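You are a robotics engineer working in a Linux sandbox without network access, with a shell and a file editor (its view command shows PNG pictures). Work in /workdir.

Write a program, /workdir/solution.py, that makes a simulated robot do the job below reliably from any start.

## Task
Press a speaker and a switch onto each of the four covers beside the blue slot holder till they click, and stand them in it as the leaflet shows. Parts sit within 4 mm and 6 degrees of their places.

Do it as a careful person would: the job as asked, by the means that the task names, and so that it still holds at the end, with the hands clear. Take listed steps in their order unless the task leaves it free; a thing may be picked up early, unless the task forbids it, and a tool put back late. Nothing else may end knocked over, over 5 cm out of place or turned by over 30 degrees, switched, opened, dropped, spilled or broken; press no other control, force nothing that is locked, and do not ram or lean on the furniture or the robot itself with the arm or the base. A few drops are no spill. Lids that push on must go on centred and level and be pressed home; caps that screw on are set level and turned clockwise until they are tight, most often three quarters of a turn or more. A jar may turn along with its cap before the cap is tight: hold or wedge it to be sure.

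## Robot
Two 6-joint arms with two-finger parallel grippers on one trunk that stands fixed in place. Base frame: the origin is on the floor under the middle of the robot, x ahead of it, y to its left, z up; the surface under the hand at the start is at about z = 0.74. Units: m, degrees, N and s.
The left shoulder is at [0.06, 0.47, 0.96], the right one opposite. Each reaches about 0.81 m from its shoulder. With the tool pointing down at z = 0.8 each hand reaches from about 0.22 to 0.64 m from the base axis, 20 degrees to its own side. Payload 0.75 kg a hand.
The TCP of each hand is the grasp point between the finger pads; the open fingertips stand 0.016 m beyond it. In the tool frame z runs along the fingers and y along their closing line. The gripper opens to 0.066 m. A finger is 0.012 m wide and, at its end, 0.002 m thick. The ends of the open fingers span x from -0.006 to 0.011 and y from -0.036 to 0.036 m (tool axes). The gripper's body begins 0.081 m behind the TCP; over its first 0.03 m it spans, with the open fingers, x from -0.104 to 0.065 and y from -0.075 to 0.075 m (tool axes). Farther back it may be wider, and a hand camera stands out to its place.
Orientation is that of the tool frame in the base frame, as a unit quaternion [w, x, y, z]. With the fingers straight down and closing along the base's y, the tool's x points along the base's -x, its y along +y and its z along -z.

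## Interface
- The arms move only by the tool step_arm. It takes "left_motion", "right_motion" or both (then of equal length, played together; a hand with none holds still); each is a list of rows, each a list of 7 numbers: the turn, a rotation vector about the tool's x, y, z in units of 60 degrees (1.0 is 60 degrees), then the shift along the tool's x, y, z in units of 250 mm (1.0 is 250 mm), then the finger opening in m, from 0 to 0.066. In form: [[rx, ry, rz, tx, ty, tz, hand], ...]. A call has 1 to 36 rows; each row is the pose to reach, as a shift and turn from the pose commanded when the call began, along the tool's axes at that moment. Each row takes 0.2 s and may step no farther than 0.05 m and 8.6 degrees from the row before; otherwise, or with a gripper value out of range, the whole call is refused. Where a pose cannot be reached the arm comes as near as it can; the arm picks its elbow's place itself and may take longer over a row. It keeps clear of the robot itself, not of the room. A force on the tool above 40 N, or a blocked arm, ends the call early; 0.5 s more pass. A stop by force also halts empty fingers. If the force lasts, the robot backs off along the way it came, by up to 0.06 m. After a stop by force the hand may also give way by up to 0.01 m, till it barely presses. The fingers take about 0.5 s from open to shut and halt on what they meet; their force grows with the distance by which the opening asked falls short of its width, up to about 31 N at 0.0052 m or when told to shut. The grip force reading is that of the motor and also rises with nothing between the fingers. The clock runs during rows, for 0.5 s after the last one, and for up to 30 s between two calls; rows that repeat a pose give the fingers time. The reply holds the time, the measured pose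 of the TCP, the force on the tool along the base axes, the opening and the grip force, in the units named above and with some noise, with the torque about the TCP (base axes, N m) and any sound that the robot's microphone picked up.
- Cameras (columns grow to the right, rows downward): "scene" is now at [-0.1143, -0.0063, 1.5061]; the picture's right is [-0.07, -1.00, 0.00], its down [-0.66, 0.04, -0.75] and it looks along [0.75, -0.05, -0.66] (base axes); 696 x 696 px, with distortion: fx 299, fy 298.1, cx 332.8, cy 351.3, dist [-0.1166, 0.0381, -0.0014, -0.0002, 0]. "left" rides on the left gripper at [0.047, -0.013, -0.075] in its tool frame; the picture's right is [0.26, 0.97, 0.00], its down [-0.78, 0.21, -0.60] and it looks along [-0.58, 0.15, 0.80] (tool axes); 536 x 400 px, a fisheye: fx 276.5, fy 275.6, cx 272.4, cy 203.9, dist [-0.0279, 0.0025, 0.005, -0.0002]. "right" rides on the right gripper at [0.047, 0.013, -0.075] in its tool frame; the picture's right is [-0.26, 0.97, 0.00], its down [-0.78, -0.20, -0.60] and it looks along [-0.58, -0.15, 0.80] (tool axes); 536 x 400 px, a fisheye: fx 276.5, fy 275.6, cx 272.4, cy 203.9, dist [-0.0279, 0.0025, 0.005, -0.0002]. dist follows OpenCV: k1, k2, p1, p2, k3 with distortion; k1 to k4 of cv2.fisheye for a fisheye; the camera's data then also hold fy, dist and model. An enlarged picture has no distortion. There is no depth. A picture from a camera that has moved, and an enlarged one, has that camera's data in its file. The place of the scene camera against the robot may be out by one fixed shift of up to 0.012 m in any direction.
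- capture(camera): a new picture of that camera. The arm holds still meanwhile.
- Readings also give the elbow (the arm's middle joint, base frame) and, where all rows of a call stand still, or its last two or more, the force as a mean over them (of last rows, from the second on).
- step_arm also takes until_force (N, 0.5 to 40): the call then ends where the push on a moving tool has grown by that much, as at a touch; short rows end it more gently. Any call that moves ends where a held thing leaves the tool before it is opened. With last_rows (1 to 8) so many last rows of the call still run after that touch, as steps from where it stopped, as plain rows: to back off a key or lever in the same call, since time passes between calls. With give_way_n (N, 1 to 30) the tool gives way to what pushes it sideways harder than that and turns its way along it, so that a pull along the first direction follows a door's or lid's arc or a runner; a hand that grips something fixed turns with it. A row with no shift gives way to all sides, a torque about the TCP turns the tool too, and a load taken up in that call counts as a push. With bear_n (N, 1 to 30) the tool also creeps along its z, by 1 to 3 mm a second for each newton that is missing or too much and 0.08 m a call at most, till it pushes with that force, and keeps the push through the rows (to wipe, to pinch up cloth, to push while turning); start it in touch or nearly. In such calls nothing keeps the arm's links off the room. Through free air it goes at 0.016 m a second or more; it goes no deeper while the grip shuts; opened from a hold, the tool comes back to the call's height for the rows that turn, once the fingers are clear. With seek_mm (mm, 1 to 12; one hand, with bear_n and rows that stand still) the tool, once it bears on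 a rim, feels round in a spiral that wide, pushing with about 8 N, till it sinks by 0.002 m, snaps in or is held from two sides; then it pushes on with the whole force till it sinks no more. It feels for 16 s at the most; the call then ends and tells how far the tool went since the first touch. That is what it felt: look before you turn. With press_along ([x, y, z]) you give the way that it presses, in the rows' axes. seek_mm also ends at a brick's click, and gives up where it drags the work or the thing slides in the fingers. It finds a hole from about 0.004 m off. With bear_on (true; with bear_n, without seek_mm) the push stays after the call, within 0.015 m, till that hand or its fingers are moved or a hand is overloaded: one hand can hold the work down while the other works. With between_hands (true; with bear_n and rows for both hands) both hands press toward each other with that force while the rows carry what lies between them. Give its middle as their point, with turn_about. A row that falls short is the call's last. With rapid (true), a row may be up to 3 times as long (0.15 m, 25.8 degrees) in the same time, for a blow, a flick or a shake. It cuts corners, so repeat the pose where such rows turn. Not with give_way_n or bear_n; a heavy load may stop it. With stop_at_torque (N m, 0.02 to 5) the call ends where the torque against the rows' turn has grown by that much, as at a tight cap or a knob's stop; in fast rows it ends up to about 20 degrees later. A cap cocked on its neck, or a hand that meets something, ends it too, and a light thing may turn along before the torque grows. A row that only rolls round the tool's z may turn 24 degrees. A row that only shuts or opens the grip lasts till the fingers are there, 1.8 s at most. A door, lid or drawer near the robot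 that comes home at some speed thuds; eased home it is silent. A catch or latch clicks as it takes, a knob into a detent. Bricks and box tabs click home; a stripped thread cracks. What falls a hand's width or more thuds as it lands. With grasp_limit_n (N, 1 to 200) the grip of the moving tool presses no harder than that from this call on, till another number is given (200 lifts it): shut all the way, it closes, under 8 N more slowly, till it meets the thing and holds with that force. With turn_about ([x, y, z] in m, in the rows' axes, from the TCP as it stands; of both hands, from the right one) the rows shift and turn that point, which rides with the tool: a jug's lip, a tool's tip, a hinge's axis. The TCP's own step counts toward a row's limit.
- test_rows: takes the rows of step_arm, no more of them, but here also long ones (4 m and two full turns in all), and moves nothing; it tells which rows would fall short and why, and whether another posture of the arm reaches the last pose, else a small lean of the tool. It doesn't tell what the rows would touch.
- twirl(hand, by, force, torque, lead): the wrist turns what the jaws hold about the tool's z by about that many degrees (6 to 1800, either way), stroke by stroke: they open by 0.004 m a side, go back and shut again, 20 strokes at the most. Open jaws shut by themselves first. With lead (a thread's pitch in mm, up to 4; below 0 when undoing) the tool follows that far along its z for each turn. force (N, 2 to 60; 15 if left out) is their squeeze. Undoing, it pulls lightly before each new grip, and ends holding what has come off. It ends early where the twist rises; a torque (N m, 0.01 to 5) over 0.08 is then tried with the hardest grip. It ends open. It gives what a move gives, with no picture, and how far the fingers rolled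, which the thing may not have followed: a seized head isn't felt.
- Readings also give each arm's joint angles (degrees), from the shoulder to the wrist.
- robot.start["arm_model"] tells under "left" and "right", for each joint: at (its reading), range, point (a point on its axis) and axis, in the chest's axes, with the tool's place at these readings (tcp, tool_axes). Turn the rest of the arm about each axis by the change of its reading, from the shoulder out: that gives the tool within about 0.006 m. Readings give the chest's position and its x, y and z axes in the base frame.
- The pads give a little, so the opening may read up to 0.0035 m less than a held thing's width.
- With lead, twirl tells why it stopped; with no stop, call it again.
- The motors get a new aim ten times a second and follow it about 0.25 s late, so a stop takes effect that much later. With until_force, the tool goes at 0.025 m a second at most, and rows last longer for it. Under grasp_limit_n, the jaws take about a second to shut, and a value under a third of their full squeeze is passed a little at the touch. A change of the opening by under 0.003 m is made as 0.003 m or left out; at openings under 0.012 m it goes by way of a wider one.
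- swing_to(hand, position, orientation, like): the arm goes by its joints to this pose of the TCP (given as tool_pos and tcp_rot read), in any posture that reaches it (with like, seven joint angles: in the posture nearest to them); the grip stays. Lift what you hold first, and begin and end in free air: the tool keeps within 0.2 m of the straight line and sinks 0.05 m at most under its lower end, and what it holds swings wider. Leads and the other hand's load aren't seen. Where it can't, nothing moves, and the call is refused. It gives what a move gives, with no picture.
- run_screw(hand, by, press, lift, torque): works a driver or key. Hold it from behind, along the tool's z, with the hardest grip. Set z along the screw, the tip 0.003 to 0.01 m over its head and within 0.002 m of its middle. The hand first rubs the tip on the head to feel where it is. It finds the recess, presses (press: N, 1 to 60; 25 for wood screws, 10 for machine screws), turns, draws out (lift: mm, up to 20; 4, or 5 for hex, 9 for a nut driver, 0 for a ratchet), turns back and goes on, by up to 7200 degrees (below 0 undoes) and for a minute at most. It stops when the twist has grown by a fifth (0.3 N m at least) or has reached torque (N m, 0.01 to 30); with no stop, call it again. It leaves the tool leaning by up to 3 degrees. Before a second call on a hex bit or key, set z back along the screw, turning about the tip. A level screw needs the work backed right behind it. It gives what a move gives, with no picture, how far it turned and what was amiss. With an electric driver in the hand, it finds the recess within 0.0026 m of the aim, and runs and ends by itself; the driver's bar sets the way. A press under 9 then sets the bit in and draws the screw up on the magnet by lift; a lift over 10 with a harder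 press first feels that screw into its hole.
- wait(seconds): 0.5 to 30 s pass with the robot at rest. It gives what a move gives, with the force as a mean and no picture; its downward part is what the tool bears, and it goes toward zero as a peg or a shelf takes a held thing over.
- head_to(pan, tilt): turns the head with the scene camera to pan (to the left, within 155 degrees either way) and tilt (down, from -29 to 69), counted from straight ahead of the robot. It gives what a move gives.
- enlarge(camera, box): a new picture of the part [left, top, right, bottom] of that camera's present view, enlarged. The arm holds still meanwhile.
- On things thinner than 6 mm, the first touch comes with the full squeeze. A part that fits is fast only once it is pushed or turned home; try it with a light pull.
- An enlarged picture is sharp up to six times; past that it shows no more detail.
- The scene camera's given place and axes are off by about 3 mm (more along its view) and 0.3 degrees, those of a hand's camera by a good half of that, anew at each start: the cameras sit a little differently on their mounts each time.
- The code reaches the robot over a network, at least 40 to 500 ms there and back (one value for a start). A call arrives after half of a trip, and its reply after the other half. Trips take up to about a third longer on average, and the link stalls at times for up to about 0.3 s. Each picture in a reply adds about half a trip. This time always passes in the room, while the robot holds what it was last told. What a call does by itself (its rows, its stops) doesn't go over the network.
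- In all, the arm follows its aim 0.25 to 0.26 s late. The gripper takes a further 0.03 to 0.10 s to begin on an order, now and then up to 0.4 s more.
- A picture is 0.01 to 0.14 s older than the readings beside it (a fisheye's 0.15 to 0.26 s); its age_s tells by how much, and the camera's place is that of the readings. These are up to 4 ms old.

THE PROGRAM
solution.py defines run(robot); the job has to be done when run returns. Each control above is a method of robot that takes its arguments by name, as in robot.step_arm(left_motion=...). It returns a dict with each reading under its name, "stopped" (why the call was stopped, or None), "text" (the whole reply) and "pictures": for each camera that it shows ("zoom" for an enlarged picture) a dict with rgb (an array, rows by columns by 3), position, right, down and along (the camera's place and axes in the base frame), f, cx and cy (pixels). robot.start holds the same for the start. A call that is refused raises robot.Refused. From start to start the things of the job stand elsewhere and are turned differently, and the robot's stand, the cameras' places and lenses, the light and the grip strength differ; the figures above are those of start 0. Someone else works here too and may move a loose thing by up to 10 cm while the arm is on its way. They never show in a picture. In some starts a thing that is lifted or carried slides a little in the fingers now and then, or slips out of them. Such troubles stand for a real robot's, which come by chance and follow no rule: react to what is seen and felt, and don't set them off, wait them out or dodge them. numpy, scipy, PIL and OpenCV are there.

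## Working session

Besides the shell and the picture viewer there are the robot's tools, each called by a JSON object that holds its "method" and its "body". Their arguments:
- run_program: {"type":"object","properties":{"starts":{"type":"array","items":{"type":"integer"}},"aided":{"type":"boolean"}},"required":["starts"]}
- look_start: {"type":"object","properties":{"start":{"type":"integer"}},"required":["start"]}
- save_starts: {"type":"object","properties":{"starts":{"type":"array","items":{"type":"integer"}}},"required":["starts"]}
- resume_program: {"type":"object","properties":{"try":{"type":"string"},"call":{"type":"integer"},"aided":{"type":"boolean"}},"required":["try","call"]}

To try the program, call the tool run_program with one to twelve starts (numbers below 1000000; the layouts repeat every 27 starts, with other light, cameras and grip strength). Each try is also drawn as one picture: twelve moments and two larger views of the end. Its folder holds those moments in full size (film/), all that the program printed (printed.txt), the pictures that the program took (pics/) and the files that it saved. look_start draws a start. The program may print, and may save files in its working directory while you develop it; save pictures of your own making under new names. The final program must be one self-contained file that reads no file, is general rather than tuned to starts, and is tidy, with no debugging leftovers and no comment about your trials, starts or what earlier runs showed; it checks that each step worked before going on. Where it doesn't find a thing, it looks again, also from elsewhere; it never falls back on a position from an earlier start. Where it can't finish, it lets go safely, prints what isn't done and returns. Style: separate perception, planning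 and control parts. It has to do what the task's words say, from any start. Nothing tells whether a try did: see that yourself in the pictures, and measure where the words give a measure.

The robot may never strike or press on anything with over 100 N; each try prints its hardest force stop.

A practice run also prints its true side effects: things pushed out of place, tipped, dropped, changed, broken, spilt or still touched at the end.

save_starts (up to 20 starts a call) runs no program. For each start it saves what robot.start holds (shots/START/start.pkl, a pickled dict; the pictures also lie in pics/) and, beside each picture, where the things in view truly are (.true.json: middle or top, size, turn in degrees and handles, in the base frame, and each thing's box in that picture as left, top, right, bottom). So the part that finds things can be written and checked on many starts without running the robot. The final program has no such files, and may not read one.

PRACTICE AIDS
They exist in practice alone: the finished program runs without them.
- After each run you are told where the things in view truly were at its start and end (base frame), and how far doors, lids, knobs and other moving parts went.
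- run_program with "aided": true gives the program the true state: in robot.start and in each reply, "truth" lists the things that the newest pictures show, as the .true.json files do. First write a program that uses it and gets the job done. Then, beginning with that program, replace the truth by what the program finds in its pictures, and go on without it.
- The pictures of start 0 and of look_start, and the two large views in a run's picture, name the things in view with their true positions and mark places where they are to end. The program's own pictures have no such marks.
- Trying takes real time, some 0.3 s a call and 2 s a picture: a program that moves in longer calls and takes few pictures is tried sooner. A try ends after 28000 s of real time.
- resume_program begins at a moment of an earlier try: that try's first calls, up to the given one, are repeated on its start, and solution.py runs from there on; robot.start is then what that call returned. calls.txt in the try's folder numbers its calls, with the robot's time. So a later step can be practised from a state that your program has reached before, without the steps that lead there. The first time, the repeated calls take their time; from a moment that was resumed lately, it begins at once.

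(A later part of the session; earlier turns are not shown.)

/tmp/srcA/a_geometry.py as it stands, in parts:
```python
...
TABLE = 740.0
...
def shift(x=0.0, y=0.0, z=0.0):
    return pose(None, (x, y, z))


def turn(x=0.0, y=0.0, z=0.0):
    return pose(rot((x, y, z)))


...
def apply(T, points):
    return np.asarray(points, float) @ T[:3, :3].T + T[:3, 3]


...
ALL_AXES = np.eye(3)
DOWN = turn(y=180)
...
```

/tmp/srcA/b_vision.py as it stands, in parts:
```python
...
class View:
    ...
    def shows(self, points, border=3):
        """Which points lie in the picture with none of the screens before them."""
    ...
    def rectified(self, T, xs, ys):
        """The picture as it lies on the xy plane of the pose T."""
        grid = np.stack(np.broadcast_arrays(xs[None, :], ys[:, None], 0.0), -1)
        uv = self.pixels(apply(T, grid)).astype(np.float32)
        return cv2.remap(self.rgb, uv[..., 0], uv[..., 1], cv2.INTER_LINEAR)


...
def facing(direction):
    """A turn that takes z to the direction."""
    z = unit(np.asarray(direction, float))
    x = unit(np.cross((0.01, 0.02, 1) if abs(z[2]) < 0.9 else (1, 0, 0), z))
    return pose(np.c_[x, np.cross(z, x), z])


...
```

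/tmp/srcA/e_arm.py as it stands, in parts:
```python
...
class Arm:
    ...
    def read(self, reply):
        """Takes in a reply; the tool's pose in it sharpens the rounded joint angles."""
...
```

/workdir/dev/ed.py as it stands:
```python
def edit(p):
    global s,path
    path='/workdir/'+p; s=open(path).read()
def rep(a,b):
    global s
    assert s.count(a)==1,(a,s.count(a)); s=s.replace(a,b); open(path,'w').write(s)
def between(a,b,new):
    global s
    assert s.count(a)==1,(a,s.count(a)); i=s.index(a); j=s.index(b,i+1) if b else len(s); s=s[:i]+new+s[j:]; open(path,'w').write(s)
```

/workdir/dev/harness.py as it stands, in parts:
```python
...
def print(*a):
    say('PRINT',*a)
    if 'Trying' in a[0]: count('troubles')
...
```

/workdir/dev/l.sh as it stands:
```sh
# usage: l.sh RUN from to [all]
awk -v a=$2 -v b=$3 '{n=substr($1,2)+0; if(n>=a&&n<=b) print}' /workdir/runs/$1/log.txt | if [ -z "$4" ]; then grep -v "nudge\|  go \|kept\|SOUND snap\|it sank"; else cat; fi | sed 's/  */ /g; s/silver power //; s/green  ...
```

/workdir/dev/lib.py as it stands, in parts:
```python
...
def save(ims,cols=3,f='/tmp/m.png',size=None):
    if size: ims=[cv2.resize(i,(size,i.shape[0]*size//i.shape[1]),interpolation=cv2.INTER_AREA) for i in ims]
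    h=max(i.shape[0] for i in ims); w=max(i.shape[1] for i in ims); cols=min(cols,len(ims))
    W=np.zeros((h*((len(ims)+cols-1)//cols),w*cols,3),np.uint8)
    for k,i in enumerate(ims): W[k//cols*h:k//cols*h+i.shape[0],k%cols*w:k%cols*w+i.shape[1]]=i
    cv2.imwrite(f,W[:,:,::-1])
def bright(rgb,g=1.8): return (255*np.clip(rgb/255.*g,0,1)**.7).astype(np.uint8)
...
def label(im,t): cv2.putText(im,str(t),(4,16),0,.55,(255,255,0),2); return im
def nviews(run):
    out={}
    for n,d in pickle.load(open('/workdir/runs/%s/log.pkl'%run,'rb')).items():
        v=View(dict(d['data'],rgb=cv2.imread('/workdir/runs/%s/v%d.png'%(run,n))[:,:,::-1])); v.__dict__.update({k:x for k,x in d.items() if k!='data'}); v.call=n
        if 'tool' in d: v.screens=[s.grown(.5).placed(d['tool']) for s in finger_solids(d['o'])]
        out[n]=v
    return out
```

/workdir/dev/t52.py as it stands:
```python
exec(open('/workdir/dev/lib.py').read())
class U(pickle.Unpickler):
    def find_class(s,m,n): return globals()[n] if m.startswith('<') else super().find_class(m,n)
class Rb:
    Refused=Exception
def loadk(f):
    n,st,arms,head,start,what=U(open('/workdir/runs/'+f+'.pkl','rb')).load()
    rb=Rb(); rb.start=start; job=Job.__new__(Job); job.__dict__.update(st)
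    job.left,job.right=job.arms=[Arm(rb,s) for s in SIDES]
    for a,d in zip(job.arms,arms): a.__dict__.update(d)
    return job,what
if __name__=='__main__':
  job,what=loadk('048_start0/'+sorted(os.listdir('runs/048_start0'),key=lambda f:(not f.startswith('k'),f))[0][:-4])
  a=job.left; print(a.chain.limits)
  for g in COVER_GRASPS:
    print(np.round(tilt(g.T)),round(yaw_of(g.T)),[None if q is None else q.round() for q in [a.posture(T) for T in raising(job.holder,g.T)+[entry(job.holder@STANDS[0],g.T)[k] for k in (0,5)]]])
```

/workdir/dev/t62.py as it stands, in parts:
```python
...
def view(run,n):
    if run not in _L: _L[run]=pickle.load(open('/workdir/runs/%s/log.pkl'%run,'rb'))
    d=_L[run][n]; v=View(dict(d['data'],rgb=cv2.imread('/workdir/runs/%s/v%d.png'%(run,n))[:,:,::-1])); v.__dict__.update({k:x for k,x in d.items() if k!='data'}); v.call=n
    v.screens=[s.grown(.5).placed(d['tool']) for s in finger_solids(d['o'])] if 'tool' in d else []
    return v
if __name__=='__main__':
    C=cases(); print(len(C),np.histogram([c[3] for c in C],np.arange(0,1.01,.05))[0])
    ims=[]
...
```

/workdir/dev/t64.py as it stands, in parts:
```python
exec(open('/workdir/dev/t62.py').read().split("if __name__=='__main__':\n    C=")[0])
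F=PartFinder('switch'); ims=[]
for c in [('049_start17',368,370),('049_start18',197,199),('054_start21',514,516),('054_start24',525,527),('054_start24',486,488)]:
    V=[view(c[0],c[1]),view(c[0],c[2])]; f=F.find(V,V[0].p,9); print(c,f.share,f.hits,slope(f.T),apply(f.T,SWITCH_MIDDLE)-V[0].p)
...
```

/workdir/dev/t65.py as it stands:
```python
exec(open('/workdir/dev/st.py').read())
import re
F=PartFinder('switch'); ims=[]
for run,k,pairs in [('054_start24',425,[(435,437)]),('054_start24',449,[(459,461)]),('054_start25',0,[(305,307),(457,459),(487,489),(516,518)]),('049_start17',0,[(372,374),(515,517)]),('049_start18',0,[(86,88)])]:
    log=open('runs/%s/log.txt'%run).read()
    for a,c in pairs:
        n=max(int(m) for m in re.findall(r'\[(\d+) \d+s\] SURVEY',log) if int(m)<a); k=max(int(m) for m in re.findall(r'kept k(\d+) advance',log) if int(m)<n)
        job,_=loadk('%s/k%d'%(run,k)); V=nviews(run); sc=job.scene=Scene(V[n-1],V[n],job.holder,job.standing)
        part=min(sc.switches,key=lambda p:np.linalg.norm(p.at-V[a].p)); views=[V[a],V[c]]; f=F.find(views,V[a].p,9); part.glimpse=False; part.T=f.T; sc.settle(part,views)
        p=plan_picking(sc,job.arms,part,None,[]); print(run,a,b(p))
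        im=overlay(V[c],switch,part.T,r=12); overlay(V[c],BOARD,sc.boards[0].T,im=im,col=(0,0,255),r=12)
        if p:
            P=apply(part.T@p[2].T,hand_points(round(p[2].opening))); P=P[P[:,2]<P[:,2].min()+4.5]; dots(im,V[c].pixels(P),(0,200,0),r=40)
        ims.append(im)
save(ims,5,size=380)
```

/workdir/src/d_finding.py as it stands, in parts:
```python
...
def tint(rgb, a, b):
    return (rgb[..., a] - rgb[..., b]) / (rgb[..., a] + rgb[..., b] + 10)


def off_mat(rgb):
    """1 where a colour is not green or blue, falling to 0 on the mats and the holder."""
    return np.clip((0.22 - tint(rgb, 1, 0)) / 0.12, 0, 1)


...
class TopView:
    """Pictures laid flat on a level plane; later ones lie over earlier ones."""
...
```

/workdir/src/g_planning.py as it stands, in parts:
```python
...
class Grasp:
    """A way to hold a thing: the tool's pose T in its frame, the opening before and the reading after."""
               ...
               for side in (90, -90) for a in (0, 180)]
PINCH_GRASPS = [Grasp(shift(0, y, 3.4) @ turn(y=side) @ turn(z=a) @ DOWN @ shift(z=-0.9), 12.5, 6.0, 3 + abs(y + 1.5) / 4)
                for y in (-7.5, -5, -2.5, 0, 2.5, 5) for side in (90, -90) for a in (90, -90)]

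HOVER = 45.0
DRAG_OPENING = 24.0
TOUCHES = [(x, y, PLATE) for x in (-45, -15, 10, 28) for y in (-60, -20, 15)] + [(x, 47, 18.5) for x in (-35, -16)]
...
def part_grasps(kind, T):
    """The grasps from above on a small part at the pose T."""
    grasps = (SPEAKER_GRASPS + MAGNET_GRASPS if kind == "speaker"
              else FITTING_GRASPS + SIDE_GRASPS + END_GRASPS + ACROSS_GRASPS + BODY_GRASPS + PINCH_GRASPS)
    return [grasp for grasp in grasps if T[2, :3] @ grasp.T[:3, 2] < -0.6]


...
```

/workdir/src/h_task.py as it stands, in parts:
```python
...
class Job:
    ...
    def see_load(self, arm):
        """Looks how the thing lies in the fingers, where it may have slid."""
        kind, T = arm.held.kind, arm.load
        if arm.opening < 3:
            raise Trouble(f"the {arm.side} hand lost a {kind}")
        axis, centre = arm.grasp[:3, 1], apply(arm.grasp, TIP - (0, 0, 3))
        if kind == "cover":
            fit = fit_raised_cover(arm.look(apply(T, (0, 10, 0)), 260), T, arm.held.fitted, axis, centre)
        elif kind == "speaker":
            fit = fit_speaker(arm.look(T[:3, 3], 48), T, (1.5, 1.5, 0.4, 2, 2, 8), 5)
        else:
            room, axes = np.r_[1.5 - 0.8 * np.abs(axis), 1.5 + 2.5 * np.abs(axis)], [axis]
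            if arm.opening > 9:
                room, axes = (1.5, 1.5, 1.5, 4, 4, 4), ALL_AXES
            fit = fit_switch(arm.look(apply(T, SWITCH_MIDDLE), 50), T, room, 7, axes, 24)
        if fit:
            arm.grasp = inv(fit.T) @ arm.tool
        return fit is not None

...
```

```bash
cd /workdir && W=170 sh dev/l.sh 056_start25 425 520 | grep -v "settle \(l\|r\)\|pushed" | head -70
```

```text
[425 780s] approach left 0.80 2.50 calls 2 err [-0.3 -0.1 -0.6] own [-0.1 0.3 -0.6]
[427 784s] PUSH left True
[428 785s] grip left (25.1,) -> 25.10 sag [-0.2 -1. 0.5]
[430 787s] FIT_PART -> True cpu 0.6
[430 787s] FIT_PART cover<[354.2 -49.6 739.5] 89> switch
[430 787s] EXAMINE switch<[358.7 151.4 751. ] 0>
[434 793s] find switch 432 434 0.58 358 [ 0.83 -0.13 -3.6 ] z [ 0.06 -1. 0. ] yaw 7 tilt 89 knob 1.35
[434 793s] settle 2.2 [ 0.8 -0.2 -0. 0. -0. -0.2]
[434 793s] FIND_KNOB switch<[359.3 154.3 749.6] 7> 1.35
[434 793s] EXAMINE -> True cpu 8.3
[434 793s] plan_picking -> (13.45 left G(w16.5 o23 t90 c2.5) set down) cpu 0.3
[434 793s] COME_TO left switch<[359.3 154.3 749.6] 7> G(w16.5 o23 t90 c2.5)
[436 804s] fit 436 switch 0.64 173 off [-3.1 0.7 0.8 0.7 -0.5 1.9] tilt 90
[438 807s] fit 438 switch 0.58 198 off [ 0.7 -0.6 -0.3 -0.1 -0.1 -0. ] tilt 91
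[439 812s] approach left 1.20 0.90 calls 1 err [ 0.3 -0.8 -0.5] own 
[439 812s] TAKE left switch<[359.2 153.7 747.2] -141> G(w16.5 o23 t90 c2.5) 15
[440 813s] grip left (0, 15) -> 16.10 sag [-0.1 0.5 0.1]
[442 815s] fit 442 switch 0.65 200 off [ 1.8 -0.1 -1.2 -0.3 0.6 -0.5] tilt 90
[442 815s] SET_DOWN left ()
[442 815s] LAY left <[312. 100. 744.2] 89> 25.10
[445 824s] approach left 3 8 calls 2 err [-1. 1. -0.6] own [-0.6 1. -1. ]
[446 825s] grip left (25.1,) -> 25.30 sag [ 1.1 -1.5 -0.2]
[447 827s] FIT_PART -> False cpu 15.6
[451 831s] SURVEY 3 ['speaker'] (cover<[353.3 -47. 740. ] 89>) (board<[381.4 107.9 740. ] -88>) speakers [297. -10. 759.] switches [311. 98. 745.]
[451 831s] plan_next_cover -> (bring cover<[353.3 -47. 740. ] 89> <[353.3 -47. 740. ] 89> None None) cpu 0.7
[451 831s] FIT_PART cover<[353.3 -47. 740. ] 89> switch
[451 831s] EXAMINE switch<[311.5 97.8 745. ] 0>
[455 839s] find switch 453 455 0.65 405 [-0.03 0.14 -3.54] z [ 0. -1. 0.01] yaw 90 tilt 89 knob 2.37
[455 839s] settle 2.0 [ 1.2 -0.3 -0. 0. -0. -0.1]
[455 839s] FIND_KNOB switch<[311.4 100.9 743.4] 90> 2.37
[455 839s] EXAMINE -> True cpu 8.7
[455 839s] plan_picking -> (2.41 left G(w26.5 o35 t99 c0.0) hand over) cpu 1.0
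[455 839s] COME_TO left switch<[311.4 100.9 743.4] 90> G(w26.5 o35 t99 c0.0)
[457 851s] fit 457 switch 0.69 217 off [-1.7 0.3 0.7 0.5 -0.2 0.8] tilt 90
[459 854s] fit 459 switch 0.70 217 off [ 0.4 0.1 -0.5 -0.3 -0.1 -0.5] tilt 90
[460 859s] approach left 1.20 0.90 calls 1 err [ 0. -0.8 1. ] own 
[460 859s] TAKE left switch<[311.1 100.7 742.1] 171> G(w26.5 o35 t99 c0.0) 15
[461 860s] grip left (0, 15) -> 26.90 sag [0.7 0. 0.2]
[463 862s] fit 463 switch 0.68 196 off [-0. -0.2 0.4 1.6 -0.3 -2. ] tilt 90
[463 862s] HAND_OVER left <[370. -25. 790.] 87> G(w6 o20 t0 c0.0)
[466 870s] fit 466 switch 0.64 187 off [ 0.1 0. -0.1 -0.4 0.1 -0.5] tilt 50
[466 870s] COME_TO right switch<[373.4 -24. 791. ] 86> G(w6 o20 t0 c0.0)
[468 877s] fit 468 switch 0.72 150 off [ 2.3 -1.4 0.2 1.6 -0.6 0.1] tilt 51
[470 879s] fit 470 switch 0.59 107 off [ 0.1 0.1 0.5 0. 0.2 -0.3] tilt 50
[473 886s] approach right 1.20 0.90 calls 3 err [ 0. 0.1 -0.9] own 
[474 888s] grip right (0, 200) -> 6.00 sag [-0. 0.2 0.3]
[475 889s] grip left (38,) -> 37.70 sag [1.5 0.3 1.8]
[478 895s] HAND_OVER -> right cpu 5.1
[479 896s] grip right (0,) -> 6.00 sag [0.2 0.2 1. ]
[481 901s] fit 481 switch 0.65 84 off [-0.1 -0.9 0.6 -0.8 -0.3 -0. ] tilt 1
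[482 901s] fit 482 lying_cover 0.91 96 off [-0.1 -0.1 0. 0. -0. -0.1]
[487 912s] approach right 0.80 2.50 calls 4 err [-0. -0.3 -1.2] own [-0.3 0. -1.2]
[489 915s] PUSH right True
[490 916s] grip right (18.0,) -> 17.90 sag [ 0. 0. -0.1]
[492 919s] FIT_PART -> True cpu 23.0
[492 919s] PRINT ABORT stood
[492 919s] END cpu 45.93
```

{"method": "resume_program", "body": {"try": "runs/054_start24", "call": 425}}

```text
start 24: the program ran to its end; ended at 1133 s after 82 calls; force stops 0; side effects: none; picture: runs/057_start24/film.png
truly, at the start (base frame, m): bare safe cover middle [0.355, -0.118, 0.749], turned -93.0 degrees; bare safe cover middle [0.363, -0.327, 0.749], turned 84.0 degrees; bare safe cover middle [0.564, -0.096, 0.749], turned 174.0 degrees; bare safe cover middle [0.599, -0.267, 0.749], turned -90.0 degrees; green safe speaker middle [0.355, 0.121, 0.756], turned -90.0 degrees; silver power switch middle [0.304, 0.099, 0.749], turned -23.0 degrees; green safe speaker middle [0.355, 0.085, 0.756], turned -90.0 degrees; silver power switch middle [0.259, 0.081, 0.743], turned 162.0 degrees; green safe speaker middle [0.355, 0.049, 0.756], turned -90.0 degrees; silver power switch middle [0.304, -0.021, 0.743], turned -92.0 degrees; green safe speaker middle [0.355, 0.013, 0.756], turned -90.0 degrees; silver power switch middle [0.307, 0.061, 0.749], turned 28.0 degrees; white parts board middle [0.333, 0.067, 0.747], turned -90.0 degrees; grey tray middle [0.365, 0.255, 0.751], turned -90.0 degrees
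truly, at the end (base frame, m): bare safe cover middle [0.576, 0.061, 0.821], turned -90.0 degrees; bare safe cover middle [0.531, 0.061, 0.821], turned -90.0 degrees; bare safe cover middle [0.315, -0.092, 0.749], turned 80.0 degrees; bare safe cover middle [0.599, -0.267, 0.749], turned -90.0 degrees; green safe speaker middle [0.355, 0.121, 0.756], turned -90.0 degrees; silver power switch middle [0.45, 0.149, 0.743], turned -178.0 degrees; green safe speaker middle [0.537, 0.025, 0.878], turned -90.0 degrees; silver power switch middle [0.531, 0.016, 0.813], turned -90.0 degrees; green safe speaker middle [0.582, 0.025, 0.878], turned -91.0 degrees; silver power switch middle [0.576, 0.016, 0.813], turned -90.0 degrees; green safe speaker middle [0.266, -0.047, 0.758], turned 80.0 degrees; silver power switch middle [0.33, -0.049, 0.748], turned 80.0 degrees; white parts board middle [0.333, 0.067, 0.747], turned -90.0 degrees; yellow cloth middle [0.402, 0.487, 0.756], its own corners [[0.371, 0.569, 0.741], [0.322, 0.481, 0.76], [0.366, 0.383, 0.741], [0.487, 0.493, 0.741]], 30% lying open; grey tray middle [0.365, 0.255, 0.751], turned -90.0 degrees; black loupe middle [0.565, 0.44, 0.755], turned -90.0 degrees
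```

```bash
cd /workdir && W=170 sh dev/l.sh 057_start24 425 475 | grep -v "pushed" | head -70
```

```text
[425 941s] RESUMED /workdir/runs/054_start24 425
[429 947s] SURVEY 2 ['speaker'] (cover<[ 581.4 -267.1 740. ] -89> cover<[302. -91.9 740. ] 79> cover<[603.5 60. 740. ] -90>) (board<[319.1 66.2 740. ] -89>) speakers [255
[429 947s] plan_next_cover -> (bring cover<[302. -91.9 740. ] 79> <[302. -91.9 740. ] 79> None None) cpu 0.6
[429 947s] FIT_PART cover<[302. -91.9 740. ] 79> switch
[429 947s] EXAMINE switch<[294.2 60.9 751. ] 0>
[433 957s] find switch 431 433 0.58 356 [-0.38 -0.89 -3.62] z [0.9 0.44 0. ] yaw 144 tilt 89 knob 0.71
[433 957s] settle 2.1 [-0.5 0.2 -0. 0. -0. -0. ]
[433 957s] FIND_KNOB switch<[291.1 58.7 749.5] 144> 0.71
[433 957s] EXAMINE -> True cpu 8.5
[433 957s] plan_picking -> (13.05 left G(w6 o12.5 t90 c4.5) set down) cpu 0.4
[433 957s] COME_TO left switch<[291.1 58.7 749.5] 144> G(w6 o12.5 t90 c4.5)
[435 969s] fit 435 switch 0.60 175 off [-3.4 0.8 0.1 -0.5 -0.4 -1.4] tilt 90
[437 974s] fit 437 switch 0.54 168 off [ 1.2 0.6 0.2 0.3 -0.5 0.7] tilt 91
[438 979s] settle left [-0. -1.3 1.4] F [ 2.7 -3.4 -0.4]
[440 983s] settle left [ 0.1 -1.9 2. ] F [-0.4 -1.1 0.4]
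[442 988s] settle left [-0.2 -2.4 2.5] F [-2. 1.6 -0.2]
[442 988s] approach left 1.20 0.90 calls 5 err [-0.3 -1.1 1.1] own 
[442 988s] TAKE left switch<[291.9 57.7 747.3] 68> G(w6 o12.5 t90 c4.5) 15
[443 989s] grip left (0, 15) -> 10.60 sag [ 1. 0.4 -0. ]
[444 991s] grip left (12.5,) -> 13.40 sag [-0.3 0.5 0. ]
[445 993s] PRINT Trying again: the left hand missed a switch.
[445 993s] RECOVER
[447 996s] grip left (25.4,) -> 25.40 sag [ 0.2 -0.1 0.7]
[454 1005s] SURVEY 2 ['speaker'] (cover<[ 581.4 -267.1 740. ] -89> cover<[302. -91.9 740. ] 79> cover<[603.5 60. 740. ] -90>) (board<[319.1 66.2 740. ] -89>) speakers [25
[454 1005s] plan_next_cover -> (bring cover<[302. -91.9 740. ] 79> <[302. -91.9 740. ] 79> None None) cpu 0.6
[454 1005s] FIT_PART cover<[302. -91.9 740. ] 79> switch
[454 1005s] EXAMINE switch<[295.6 60.9 751. ] 0>
[458 1016s] find switch 456 458 0.55 339 [-0.68 -0.86 -3.8 ] z [ 0.9 0.44 -0. ] yaw -26 tilt 90 knob 0.90
[458 1016s] settle 2.3 [-0.5 -0. -0. 0. -0. -0. ]
[458 1016s] FIND_KNOB switch<[292.2 58.7 749.5] -26> 0.90
[458 1016s] EXAMINE -> True cpu 8.7
[458 1016s] plan_picking -> (8.74 left G(w26.5 o35 t99 c4.1) hand over) cpu 0.5
[458 1016s] COME_TO left switch<[292.2 58.7 749.5] -26> G(w26.5 o35 t99 c4.1)
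[460 1029s] fit 460 switch 0.64 203 off [-1.8 -0.1 1.1 0.3 -0.4 0.3] tilt 90
[462 1034s] fit 462 switch 0.56 170 off [ 0.8 -0.3 -0.6 0.1 -0. 0. ] tilt 91
[463 1039s] settle left [ 0.1 -1.6 0.6] F [-0.7 1.6 -0.9]
[465 1043s] settle left [-0.2 -0.9 0.7] F [ 0.5 -2.5 0.1]
[465 1043s] approach left 1.20 0.90 calls 3 err [-0.2 -0.1 0.4] own 
[465 1043s] TAKE left switch<[292.6 59.3 748.4] -6> G(w26.5 o35 t99 c4.1) 15
[466 1045s] grip left (0, 15) -> 26.70 sag [0.7 0.1 0.4]
[468 1047s] fit 468 switch 0.63 178 off [-0.2 -0.2 0.8 -1.7 0.2 1.4] tilt 90
[468 1047s] HAND_OVER left <[370. -25. 790.] 91> G(w6 o20 t0 c0.0)
[471 1059s] fit 471 switch 0.73 208 off [ 0. -0. -0.2 -0.5 -0.1 -0.6] tilt 50
[471 1059s] COME_TO right switch<[370.5 -24.1 789. ] 91> G(w6 o20 t0 c0.0)
[473 1063s] fit 473 switch 0.59 116 off [ 4.1 1. -1. 1.5 0.2 0.4] tilt 50
[475 1067s] fit 475 switch 0.50 99 off [-0.5 -0.1 0.4 0.4 -0.3 0. ] tilt 50
```

```bash
cd /workdir && python3 - <<'E'
exec(open('/workdir/dev/ed.py').read())
edit('src/g_planning.py')
between('PINCH_GRASPS = [','''
HOVER = 45.0''','''PIN_GRASPS = [Grasp(shift(0, 6.4, 5.15) @ turn(y=side) @ turn(z=a) @ DOWN @ shift(z=1.0), 16, 10.0, 3.5)
              for side in (90, -90) for a in (90, -90)]
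''')
rep("PINCH_GRASPS)","PIN_GRASPS)")
edit('src/h_task.py')
rep('''            room, axes = np.r_[1.5 - 0.8 * np.abs(axis), 1.5 + 2.5 * np.abs(axis)], [axis]
            if arm.opening > 9:
                room, axes = (1.5, 1.5, 1.5, 4, 4, 4), ALL_AXES''','''            by_sides = arm.opening < 8
            room, axes = ((0.7, 1.5, 1.5, 4, 1.5, 1.5), [axis]) if by_sides else ((1.5, 1.5, 1.5, 4, 4, 4), ALL_AXES)''')
E
python3 dev/t65.py; W=200 sh dev/l.sh 054_start33 320 700 | grep -v "settle \(l\|r\)\|pushed\|approach\|lying_cover\|raised" | cut -c1-260 | grep -v "LOWER\|MEASURE\|plan_next" | sed -n '1,200p' | awk 'NR<=12 || NR>45' | head -90
```

```text
054_start24 435 None
054_start24 459 (3.41 left G(w26.5 o35 t90 c0.8) set down)
054_start25 305 (4.98 left G(w16.5 o23 t90 c2.5) set down)
054_start25 457 None
054_start25 487 (4.98 left G(w16.5 o23 t90 c2.5) set down)
054_start25 516 (4.98 left G(w16.5 o23 t90 c2.5) set down)
049_start17 372 (3.43 left G(w26.5 o35 t89 c0.8) set down)
049_start17 515 (2.17 left G(w26.5 o35 t99 c1.5) set down)
049_start18 86 (3.44 left G(w13.8 o21 t90 c1.0) set down)
[322 660s] fit 322 seated_parts 0.59 124 off [ 0. -0.8 0.2 -0.3 -0.1 0.1]
[324 660s] SURVEY 2 [] (cover<[ 560.8 -238.7 740. ] 68> cover<[537.9 -26.3 740. ] -128>) (board<[338.7 162.3 740. ] -85>) speakers [360. 181. 753.] [356. 219. 753.] switches [295. 203. 751.] [247. 283
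[324 660s] TAKE_COVER right cover<[ 560.8 -238.7 740. ] 68> G(w34.4 o54 t0 c0.0)
[333 683s] TAKE right cover<[ 559.5 -239. 740.2] 68> G(w34.4 o54 t0 c0.0) 200
[334 685s] grip right (0, 200) -> 34.20 sag [ 1.4 -0. 0.3]
[336 687s] LAY right <[295. -10. 740.] 0> 54
[340 699s] grip right (54,) -> 54.20 sag [ 0.4 0.5 -0.3]
[342 701s] FIT_PART cover<[295.6 -10.7 739.9] 0> speaker
[342 701s] plan_picking -> (0.38 left G(w13.1 o19 t0 c0.0) fit) cpu 0.0
[344 707s] COME_TO left speaker<[360.1 181.3 752.7] -84> G(w13.1 o19 t0 c0.0)
[346 710s] fit 346 speaker 0.50 91 off [ 0.1 0.4 -0.9 -0.3 0.3 -0.5]
[348 712s] fit 348 speaker 0.47 82 off [ 0.7 -0.1 0.2 0.1 -0.1 0. ]
[404 829s] fit 404 switch 0.74 212 off [-0. -0. 0. -0.4 0.2 -0.5] tilt 50
[404 829s] COME_TO right switch<[370.6 -26.8 790.6] 87> G(w6 o20 t0 c0.0)
[406 834s] fit 406 switch 0.62 130 off [ 4.6 -0.8 -2.5 0.2 -2.3 0.2] tilt 52
[408 838s] fit 408 switch 0.58 119 off [-0.7 -1. 1.9 -1.1 3.1 0.2] tilt 49
[415 854s] grip right (0, 200) -> 5.90 sag [ 0.1 -0. 0.1]
[416 855s] grip left (38,) -> 37.80 sag [1.3 0. 1.6]
[419 863s] HAND_OVER -> right cpu 2.8
[420 864s] grip right (0,) -> 5.80 sag [0.3 0.3 1.1]
[422 870s] fit 422 switch 0.63 91 off [ 0.3 0.1 -0.7 1.7 -0.2 -0. ] tilt 2
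[430 888s] PUSH right False
[434 893s] fit 434 switch 0.56 81 off [ 0. 0.1 1.1 0.7 -0.6 0.2] tilt 1
[440 906s] PUSH right True
[441 907s] grip right (17.8,) -> 17.80 sag [ 0.4 0.5 -0.1]
[443 910s] FIT_PART -> True cpu 18.5
[447 915s] SURVEY 2 ['speaker', 'switch'] (cover<[537.9 -26.3 740. ] -128> cover<[295.3 -12.1 740. ] 0>) (board<[338.7 161.5 740. ] -84>) speakers [330. 44. 759.] [363. 181. 753.] switches [342. -20. 
[447 915s] STAND_COVER cover<[295.3 -12.1 740. ] 0>
[447 915s] TAKE_COVER left cover<[295.3 -12.1 740. ] 0> G(w34.4 o54 t0 c0.0)
[452 929s] TAKE left cover<[295.9 -13.1 739.7] 0> G(w34.4 o54 t0 c0.0) 200
[453 931s] grip left (0, 200) -> 34.20 sag [ 0.4 -0.9 1.4]
[465 955s] grip left (54,) -> 54.20 sag [-0.1 0.2 0.3]
[470 963s] fit 470 seated_parts 0.62 131 off [-1.4 -0.7 0.1 -0.1 -0.2 0. ]
[472 963s] SURVEY 3 [] (cover<[537.9 -26.3 740. ] -128>) (board<[338.7 161.5 740. ] -84>) speakers [363. 181. 753.] switches [247. 283. 745.]
[472 963s] TAKE_COVER right cover<[537.9 -26.3 740. ] -128> G(w34.4 o54 t33 c1.3)
[477 978s] TAKE right cover<[537.9 -28. 740.4] -129> G(w34.4 o54 t33 c1.3) 200
[478 979s] grip right (0, 200) -> 34.20 sag [0.3 0.3 0.5]
[480 982s] LAY right <[350. -25. 740.] 140> 54
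[484 995s] grip right (54,) -> 54.20 sag [ 0.1 0.8 -0.5]
[486 997s] FIT_PART cover<[349.2 -23.3 739.8] 139> speaker
[486 997s] EXAMINE speaker<[363. 181.3 752.7] -91>
[492 1010s] find speaker 490 492 0.54 199 [-0.27 -0.36 -0.66] z [ 0. -0.02 1. ] yaw -99 tilt 1 knob 0.00
[492 1010s] settle 0.0 [ 1. 0.7 0. 0. 0. -0.3]
[492 1010s] EXAMINE -> True cpu 1.8
[492 1010s] plan_picking -> (2.41 left G(w13.1 o19 t0 c0.8) fit) cpu 0.0
[492 1010s] COME_TO left speaker<[362.7 181. 752. ] -99> G(w13.1 o19 t0 c0.8)
[494 1015s] fit 494 speaker 0.52 95 off [0.3 0.3 0. 0.5 0.4 0.3]
[496 1018s] fit 496 speaker 0.47 80 off [ 0.3 -0. 0.4 0.2 0.1 -0.4]
[501 1029s] TAKE left speaker<[363. 180.4 752.7] -99> G(w13.1 o19 t0 c0.8) 15
[502 1031s] grip left (0, 15) -> 0.00 sag [-0.3 -0.3 0.2]
[503 1032s] grip left (19,) -> 19.00 sag [-0.3 0.2 0.2]
[504 1034s] PRINT Trying again: the left hand missed a speaker.
[504 1034s] RECOVER
[506 1037s] grip left (31.0,) -> 31.00 sag [ 0.2 -0.3 0.6]
[513 1046s] SURVEY 3 [] (cover<[348.9 -23.6 740. ] 139>) (board<[338.7 161.5 740. ] -84>) speakers [363. 181. 753.] switches [247. 283. 745.]
[513 1046s] FIT_PART cover<[348.9 -23.6 740. ] 139> speaker
[523 1069s] EXAMINE speaker<[385.5 93.6 743.7] -144>
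[529 1082s] find speaker 527 529 0.15 47 [-7.43 -5.26 -9.72] z [ 0.08 -0.93 0.35] yaw -13 tilt 69 knob 0.05
[533 1092s] find speaker 531 533 0.19 66 [-10.49 -3.44 3.76] z [ 0.08 -0.95 0.31] yaw -171 tilt 72 knob 0.01
[533 1092s] EXAMINE -> False cpu 3.2
[533 1092s] EXAMINE speaker<[363. 181.3 752.7] -91>
[537 1101s] find speaker 535 537 0.51 190 [-0.41 -0.45 -0.73] z [ 0.01 -0.02 1. ] yaw -94 tilt 1 knob 0.00
[537 1101s] settle 0.0 [ 1.2 0.7 0. 0. 0. -0.3]
[537 1101s] EXAMINE -> True cpu 2.0
[537 1101s] plan_picking -> (2.69 left G(w13.1 o19 t0 c0.9) fit) cpu 0.0
[537 1101s] COME_TO left speaker<[362.6 180.9 752. ] -94> G(w13.1 o19 t0 c0.9)
[539 1107s] fit 539 speaker 0.48 89 off [-0.5 0.6 -0.2 0.6 0.4 -4.1]
[541 1110s] fit 541 speaker 0.46 77 off [ 0.9 -0.3 0.4 0.6 -0. 0.1]
[544 1117s] TAKE left speaker<[362.8 180.6 752.3] -98> G(w13.1 o19 t0 c0.9) 15
[545 1118s] grip left (0, 15) -> 13.10 sag [-0.5 -0.2 0.2]
[547 1122s] grip left (0,) -> 12.80 sag [ 0.2 -0.3 1.1]
[548 1125s] STOP stopped in row 6 (left hand): the held thing left the tool; the commanded pose is now the measured one
[548 1125s] PRINT Trying again: left arm: stopped in row 6 (left hand): the held thing left the tool; the commanded pose is now the measured one.
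[548 1125s] RECOVER
[551 1129s] grip left (12.0,) -> 12.00 sag [ 0.1 0.1 -0.1]
[557 1137s] SURVEY 3 [] (cover<[348.9 -23.6 740. ] 139>) (board<[338.7 161.5 740. ] -84>) speakers switches [247. 283. 745.]
[557 1137s] FIT_PART cover<[348.9 -23.6 740. ] 139> speaker
[571 1168s] PRINT Trying again: no part can be picked.
[571 1168s] RECOVER
[573 1172s] grip left (65.9,) -> 65.90 sag [-0.2 0.2 -0.1]
[580 1180s] SURVEY 3 [] (cover<[348.9 -23.6 740. ] 139>) (board<[338.7 161.5 740. ] -84>) speakers switches [247. 283. 745.]
[580 1180s] FIT_PART cover<[348.9 -23.6 740. ] 139> speaker
[594 1211s] EXAMINE speaker<[250.4 283.2 739.7] -152>
[598 1218s] find speaker 596 598 0.16 50 [-0.26 -1.08 -8.01] z [-0.95 -0.18 0.26] yaw -79 tilt 75 knob 0.03
[602 1225s] find speaker 600 602 0.16 55 [-4.86 -4.77 6.34] z [-0.98 -0.12 0.17] yaw 161 tilt 79 knob 0.15
[602 1225s] EXAMINE -> False cpu 3.3
[602 1225s] PRINT Trying again: no part can be picked.
[602 1225s] RECOVER
[604 1230s] grip left (49.9,) -> 49.90 sag [ 0.1 -0.2 -0.1]
[611 1238s] SURVEY 3 [] (cover<[348.9 -23.6 740. ] 139>) (board<[338.7 161.5 740. ] -84>) speakers switches [247. 283. 745.]
```

```bash
cd /workdir && W=170 sh dev/l.sh 054_start33 496 502 all; cat > dev/t66.py <<'E'
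exec(open('/workdir/dev/st.py').read())
V=nviews('054_start33'); p=np.array([390,146,745.]); ims=[]
for n in [n for n in V if 555<=n<=572]:
    v=V[n]
    if v.shows(p[None])[0]:
        a=np.linspace(-45,45,380); ims.append(label(bright(v.rectified(shift(*p)@facing(p-v.eye),a,a),1.2),'%d %s'%(n,v.h)))
save(ims,5)
E
python3 dev/t66.py
```

```text
[496 1018s] fit 496 speaker 0.47 80 off [ 0.3 -0. 0.4 0.2 0.1 -0.4]
[497 1021s] settle left [ 0.2 -1.4 0.8] F [ 1.3 -0.8 -1.6]
[498 1023s] go left [358. 179. 783.] err [0.6 0.3 2.2] [-0.3 -0. -0.3] q [ 48. 29. 105. -13. 44. -115.]
[499 1025s] settle left [-0.9 0.6 0.5] F [-3.2 2.8 -0.6]
[500 1027s] go left [358. 179. 783.] err [ 0.5 -0.3 1.9] [-0. -0.1 -0.2] q [ 49. 29. 105. -13. 44. -114.]
[501 1029s] settle left [ 0.5 -0.8 1.3] F [-1.1 1.1 -1.1]
[501 1029s] approach left 1.20 0.90 calls 5 err [ 0.9 -0.8 0.9] own 
[501 1029s] TAKE left speaker<[363. 180.4 752.7] -99> G(w13.1 o19 t0 c0.8) 15
[502 1031s] grip left (0, 15) -> 0.00 sag [-0.3 -0.3 0.2]
```

View /tmp/m.png

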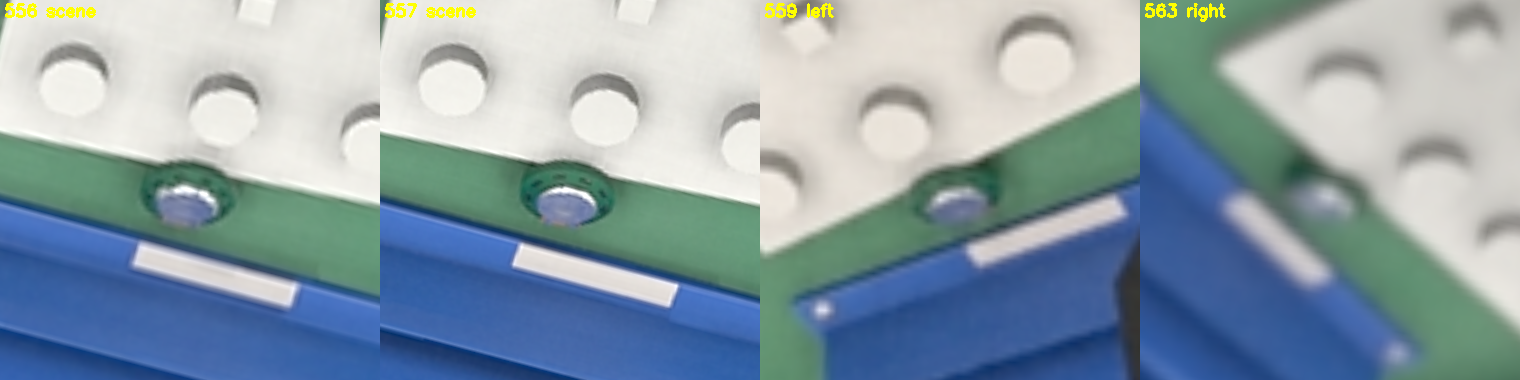

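```bash
cd /workdir && cat > dev/t67.py <<'E'
exec(open('/workdir/dev/t62.py').read().split("if __name__=='__main__':\n    C=")[0])
ims=[]
for run,n in [('054_start33',557),('054_start33',364),('054_start20',41),('054_start26',41),('054_start21',41),('051_start36',41),('054_start31',41),('049_start13',41)]:
    log=open('runs/%s/log.txt'%run).read()
    n=min((int(m) for m in re.findall(r'\[(\d+) \d+s\] SURVEY',log)),key=lambda m:abs(m-n)); k=max(int(m) for m in re.findall(r'kept k(\d+) advance',log) if int(m)<n)
    job,_=loadk('%s/k%d'%(run,k)); v=view(run,n); top=TopView([v],apply(job.holder,(20,-170,0))[:2],(110,130),TABLE+8,1.0)
    rgb=cv2.GaussianBlur(top.rgb,(0,0),0.7); t=np.minimum(tint(rgb,1,0),1); mat=np.median(t[(off_mat(rgb)<.5)&(tint(rgb,1,2)>0)]); print(run,n,mat,np.percentile(t[tint(rgb,1,2)>0],(95,99,99.9)))
    m=np.clip((t-mat)/0.25,0,1)*(tint(rgb,1,2)>0)
    ims.append(np.hstack([bright(top.rgb,1.2),np.uint8(255*m)[...,None].repeat(3,2)]))
save(ims,4,size=480)
E
python3 dev/t67.py
```

```text
054_start33 557 0.2538432 [0.27 0.28 0.4 ]
054_start33 360 0.2542277 [0.27 0.28 0.29]
054_start20 41 0.27136075 [0.29 0.3  0.32]
054_start26 41 0.25260094 [0.27 0.28 0.3 ]
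054_start21 41 0.25850293 [0.28 0.29 0.3 ]
051_start36 41 0.24445653 [0.26 0.27 0.29]
054_start31 41 0.26011616 [0.28 0.29 0.32]
049_start13 41 0.25657824 [0.28 0.29 0.32]
```

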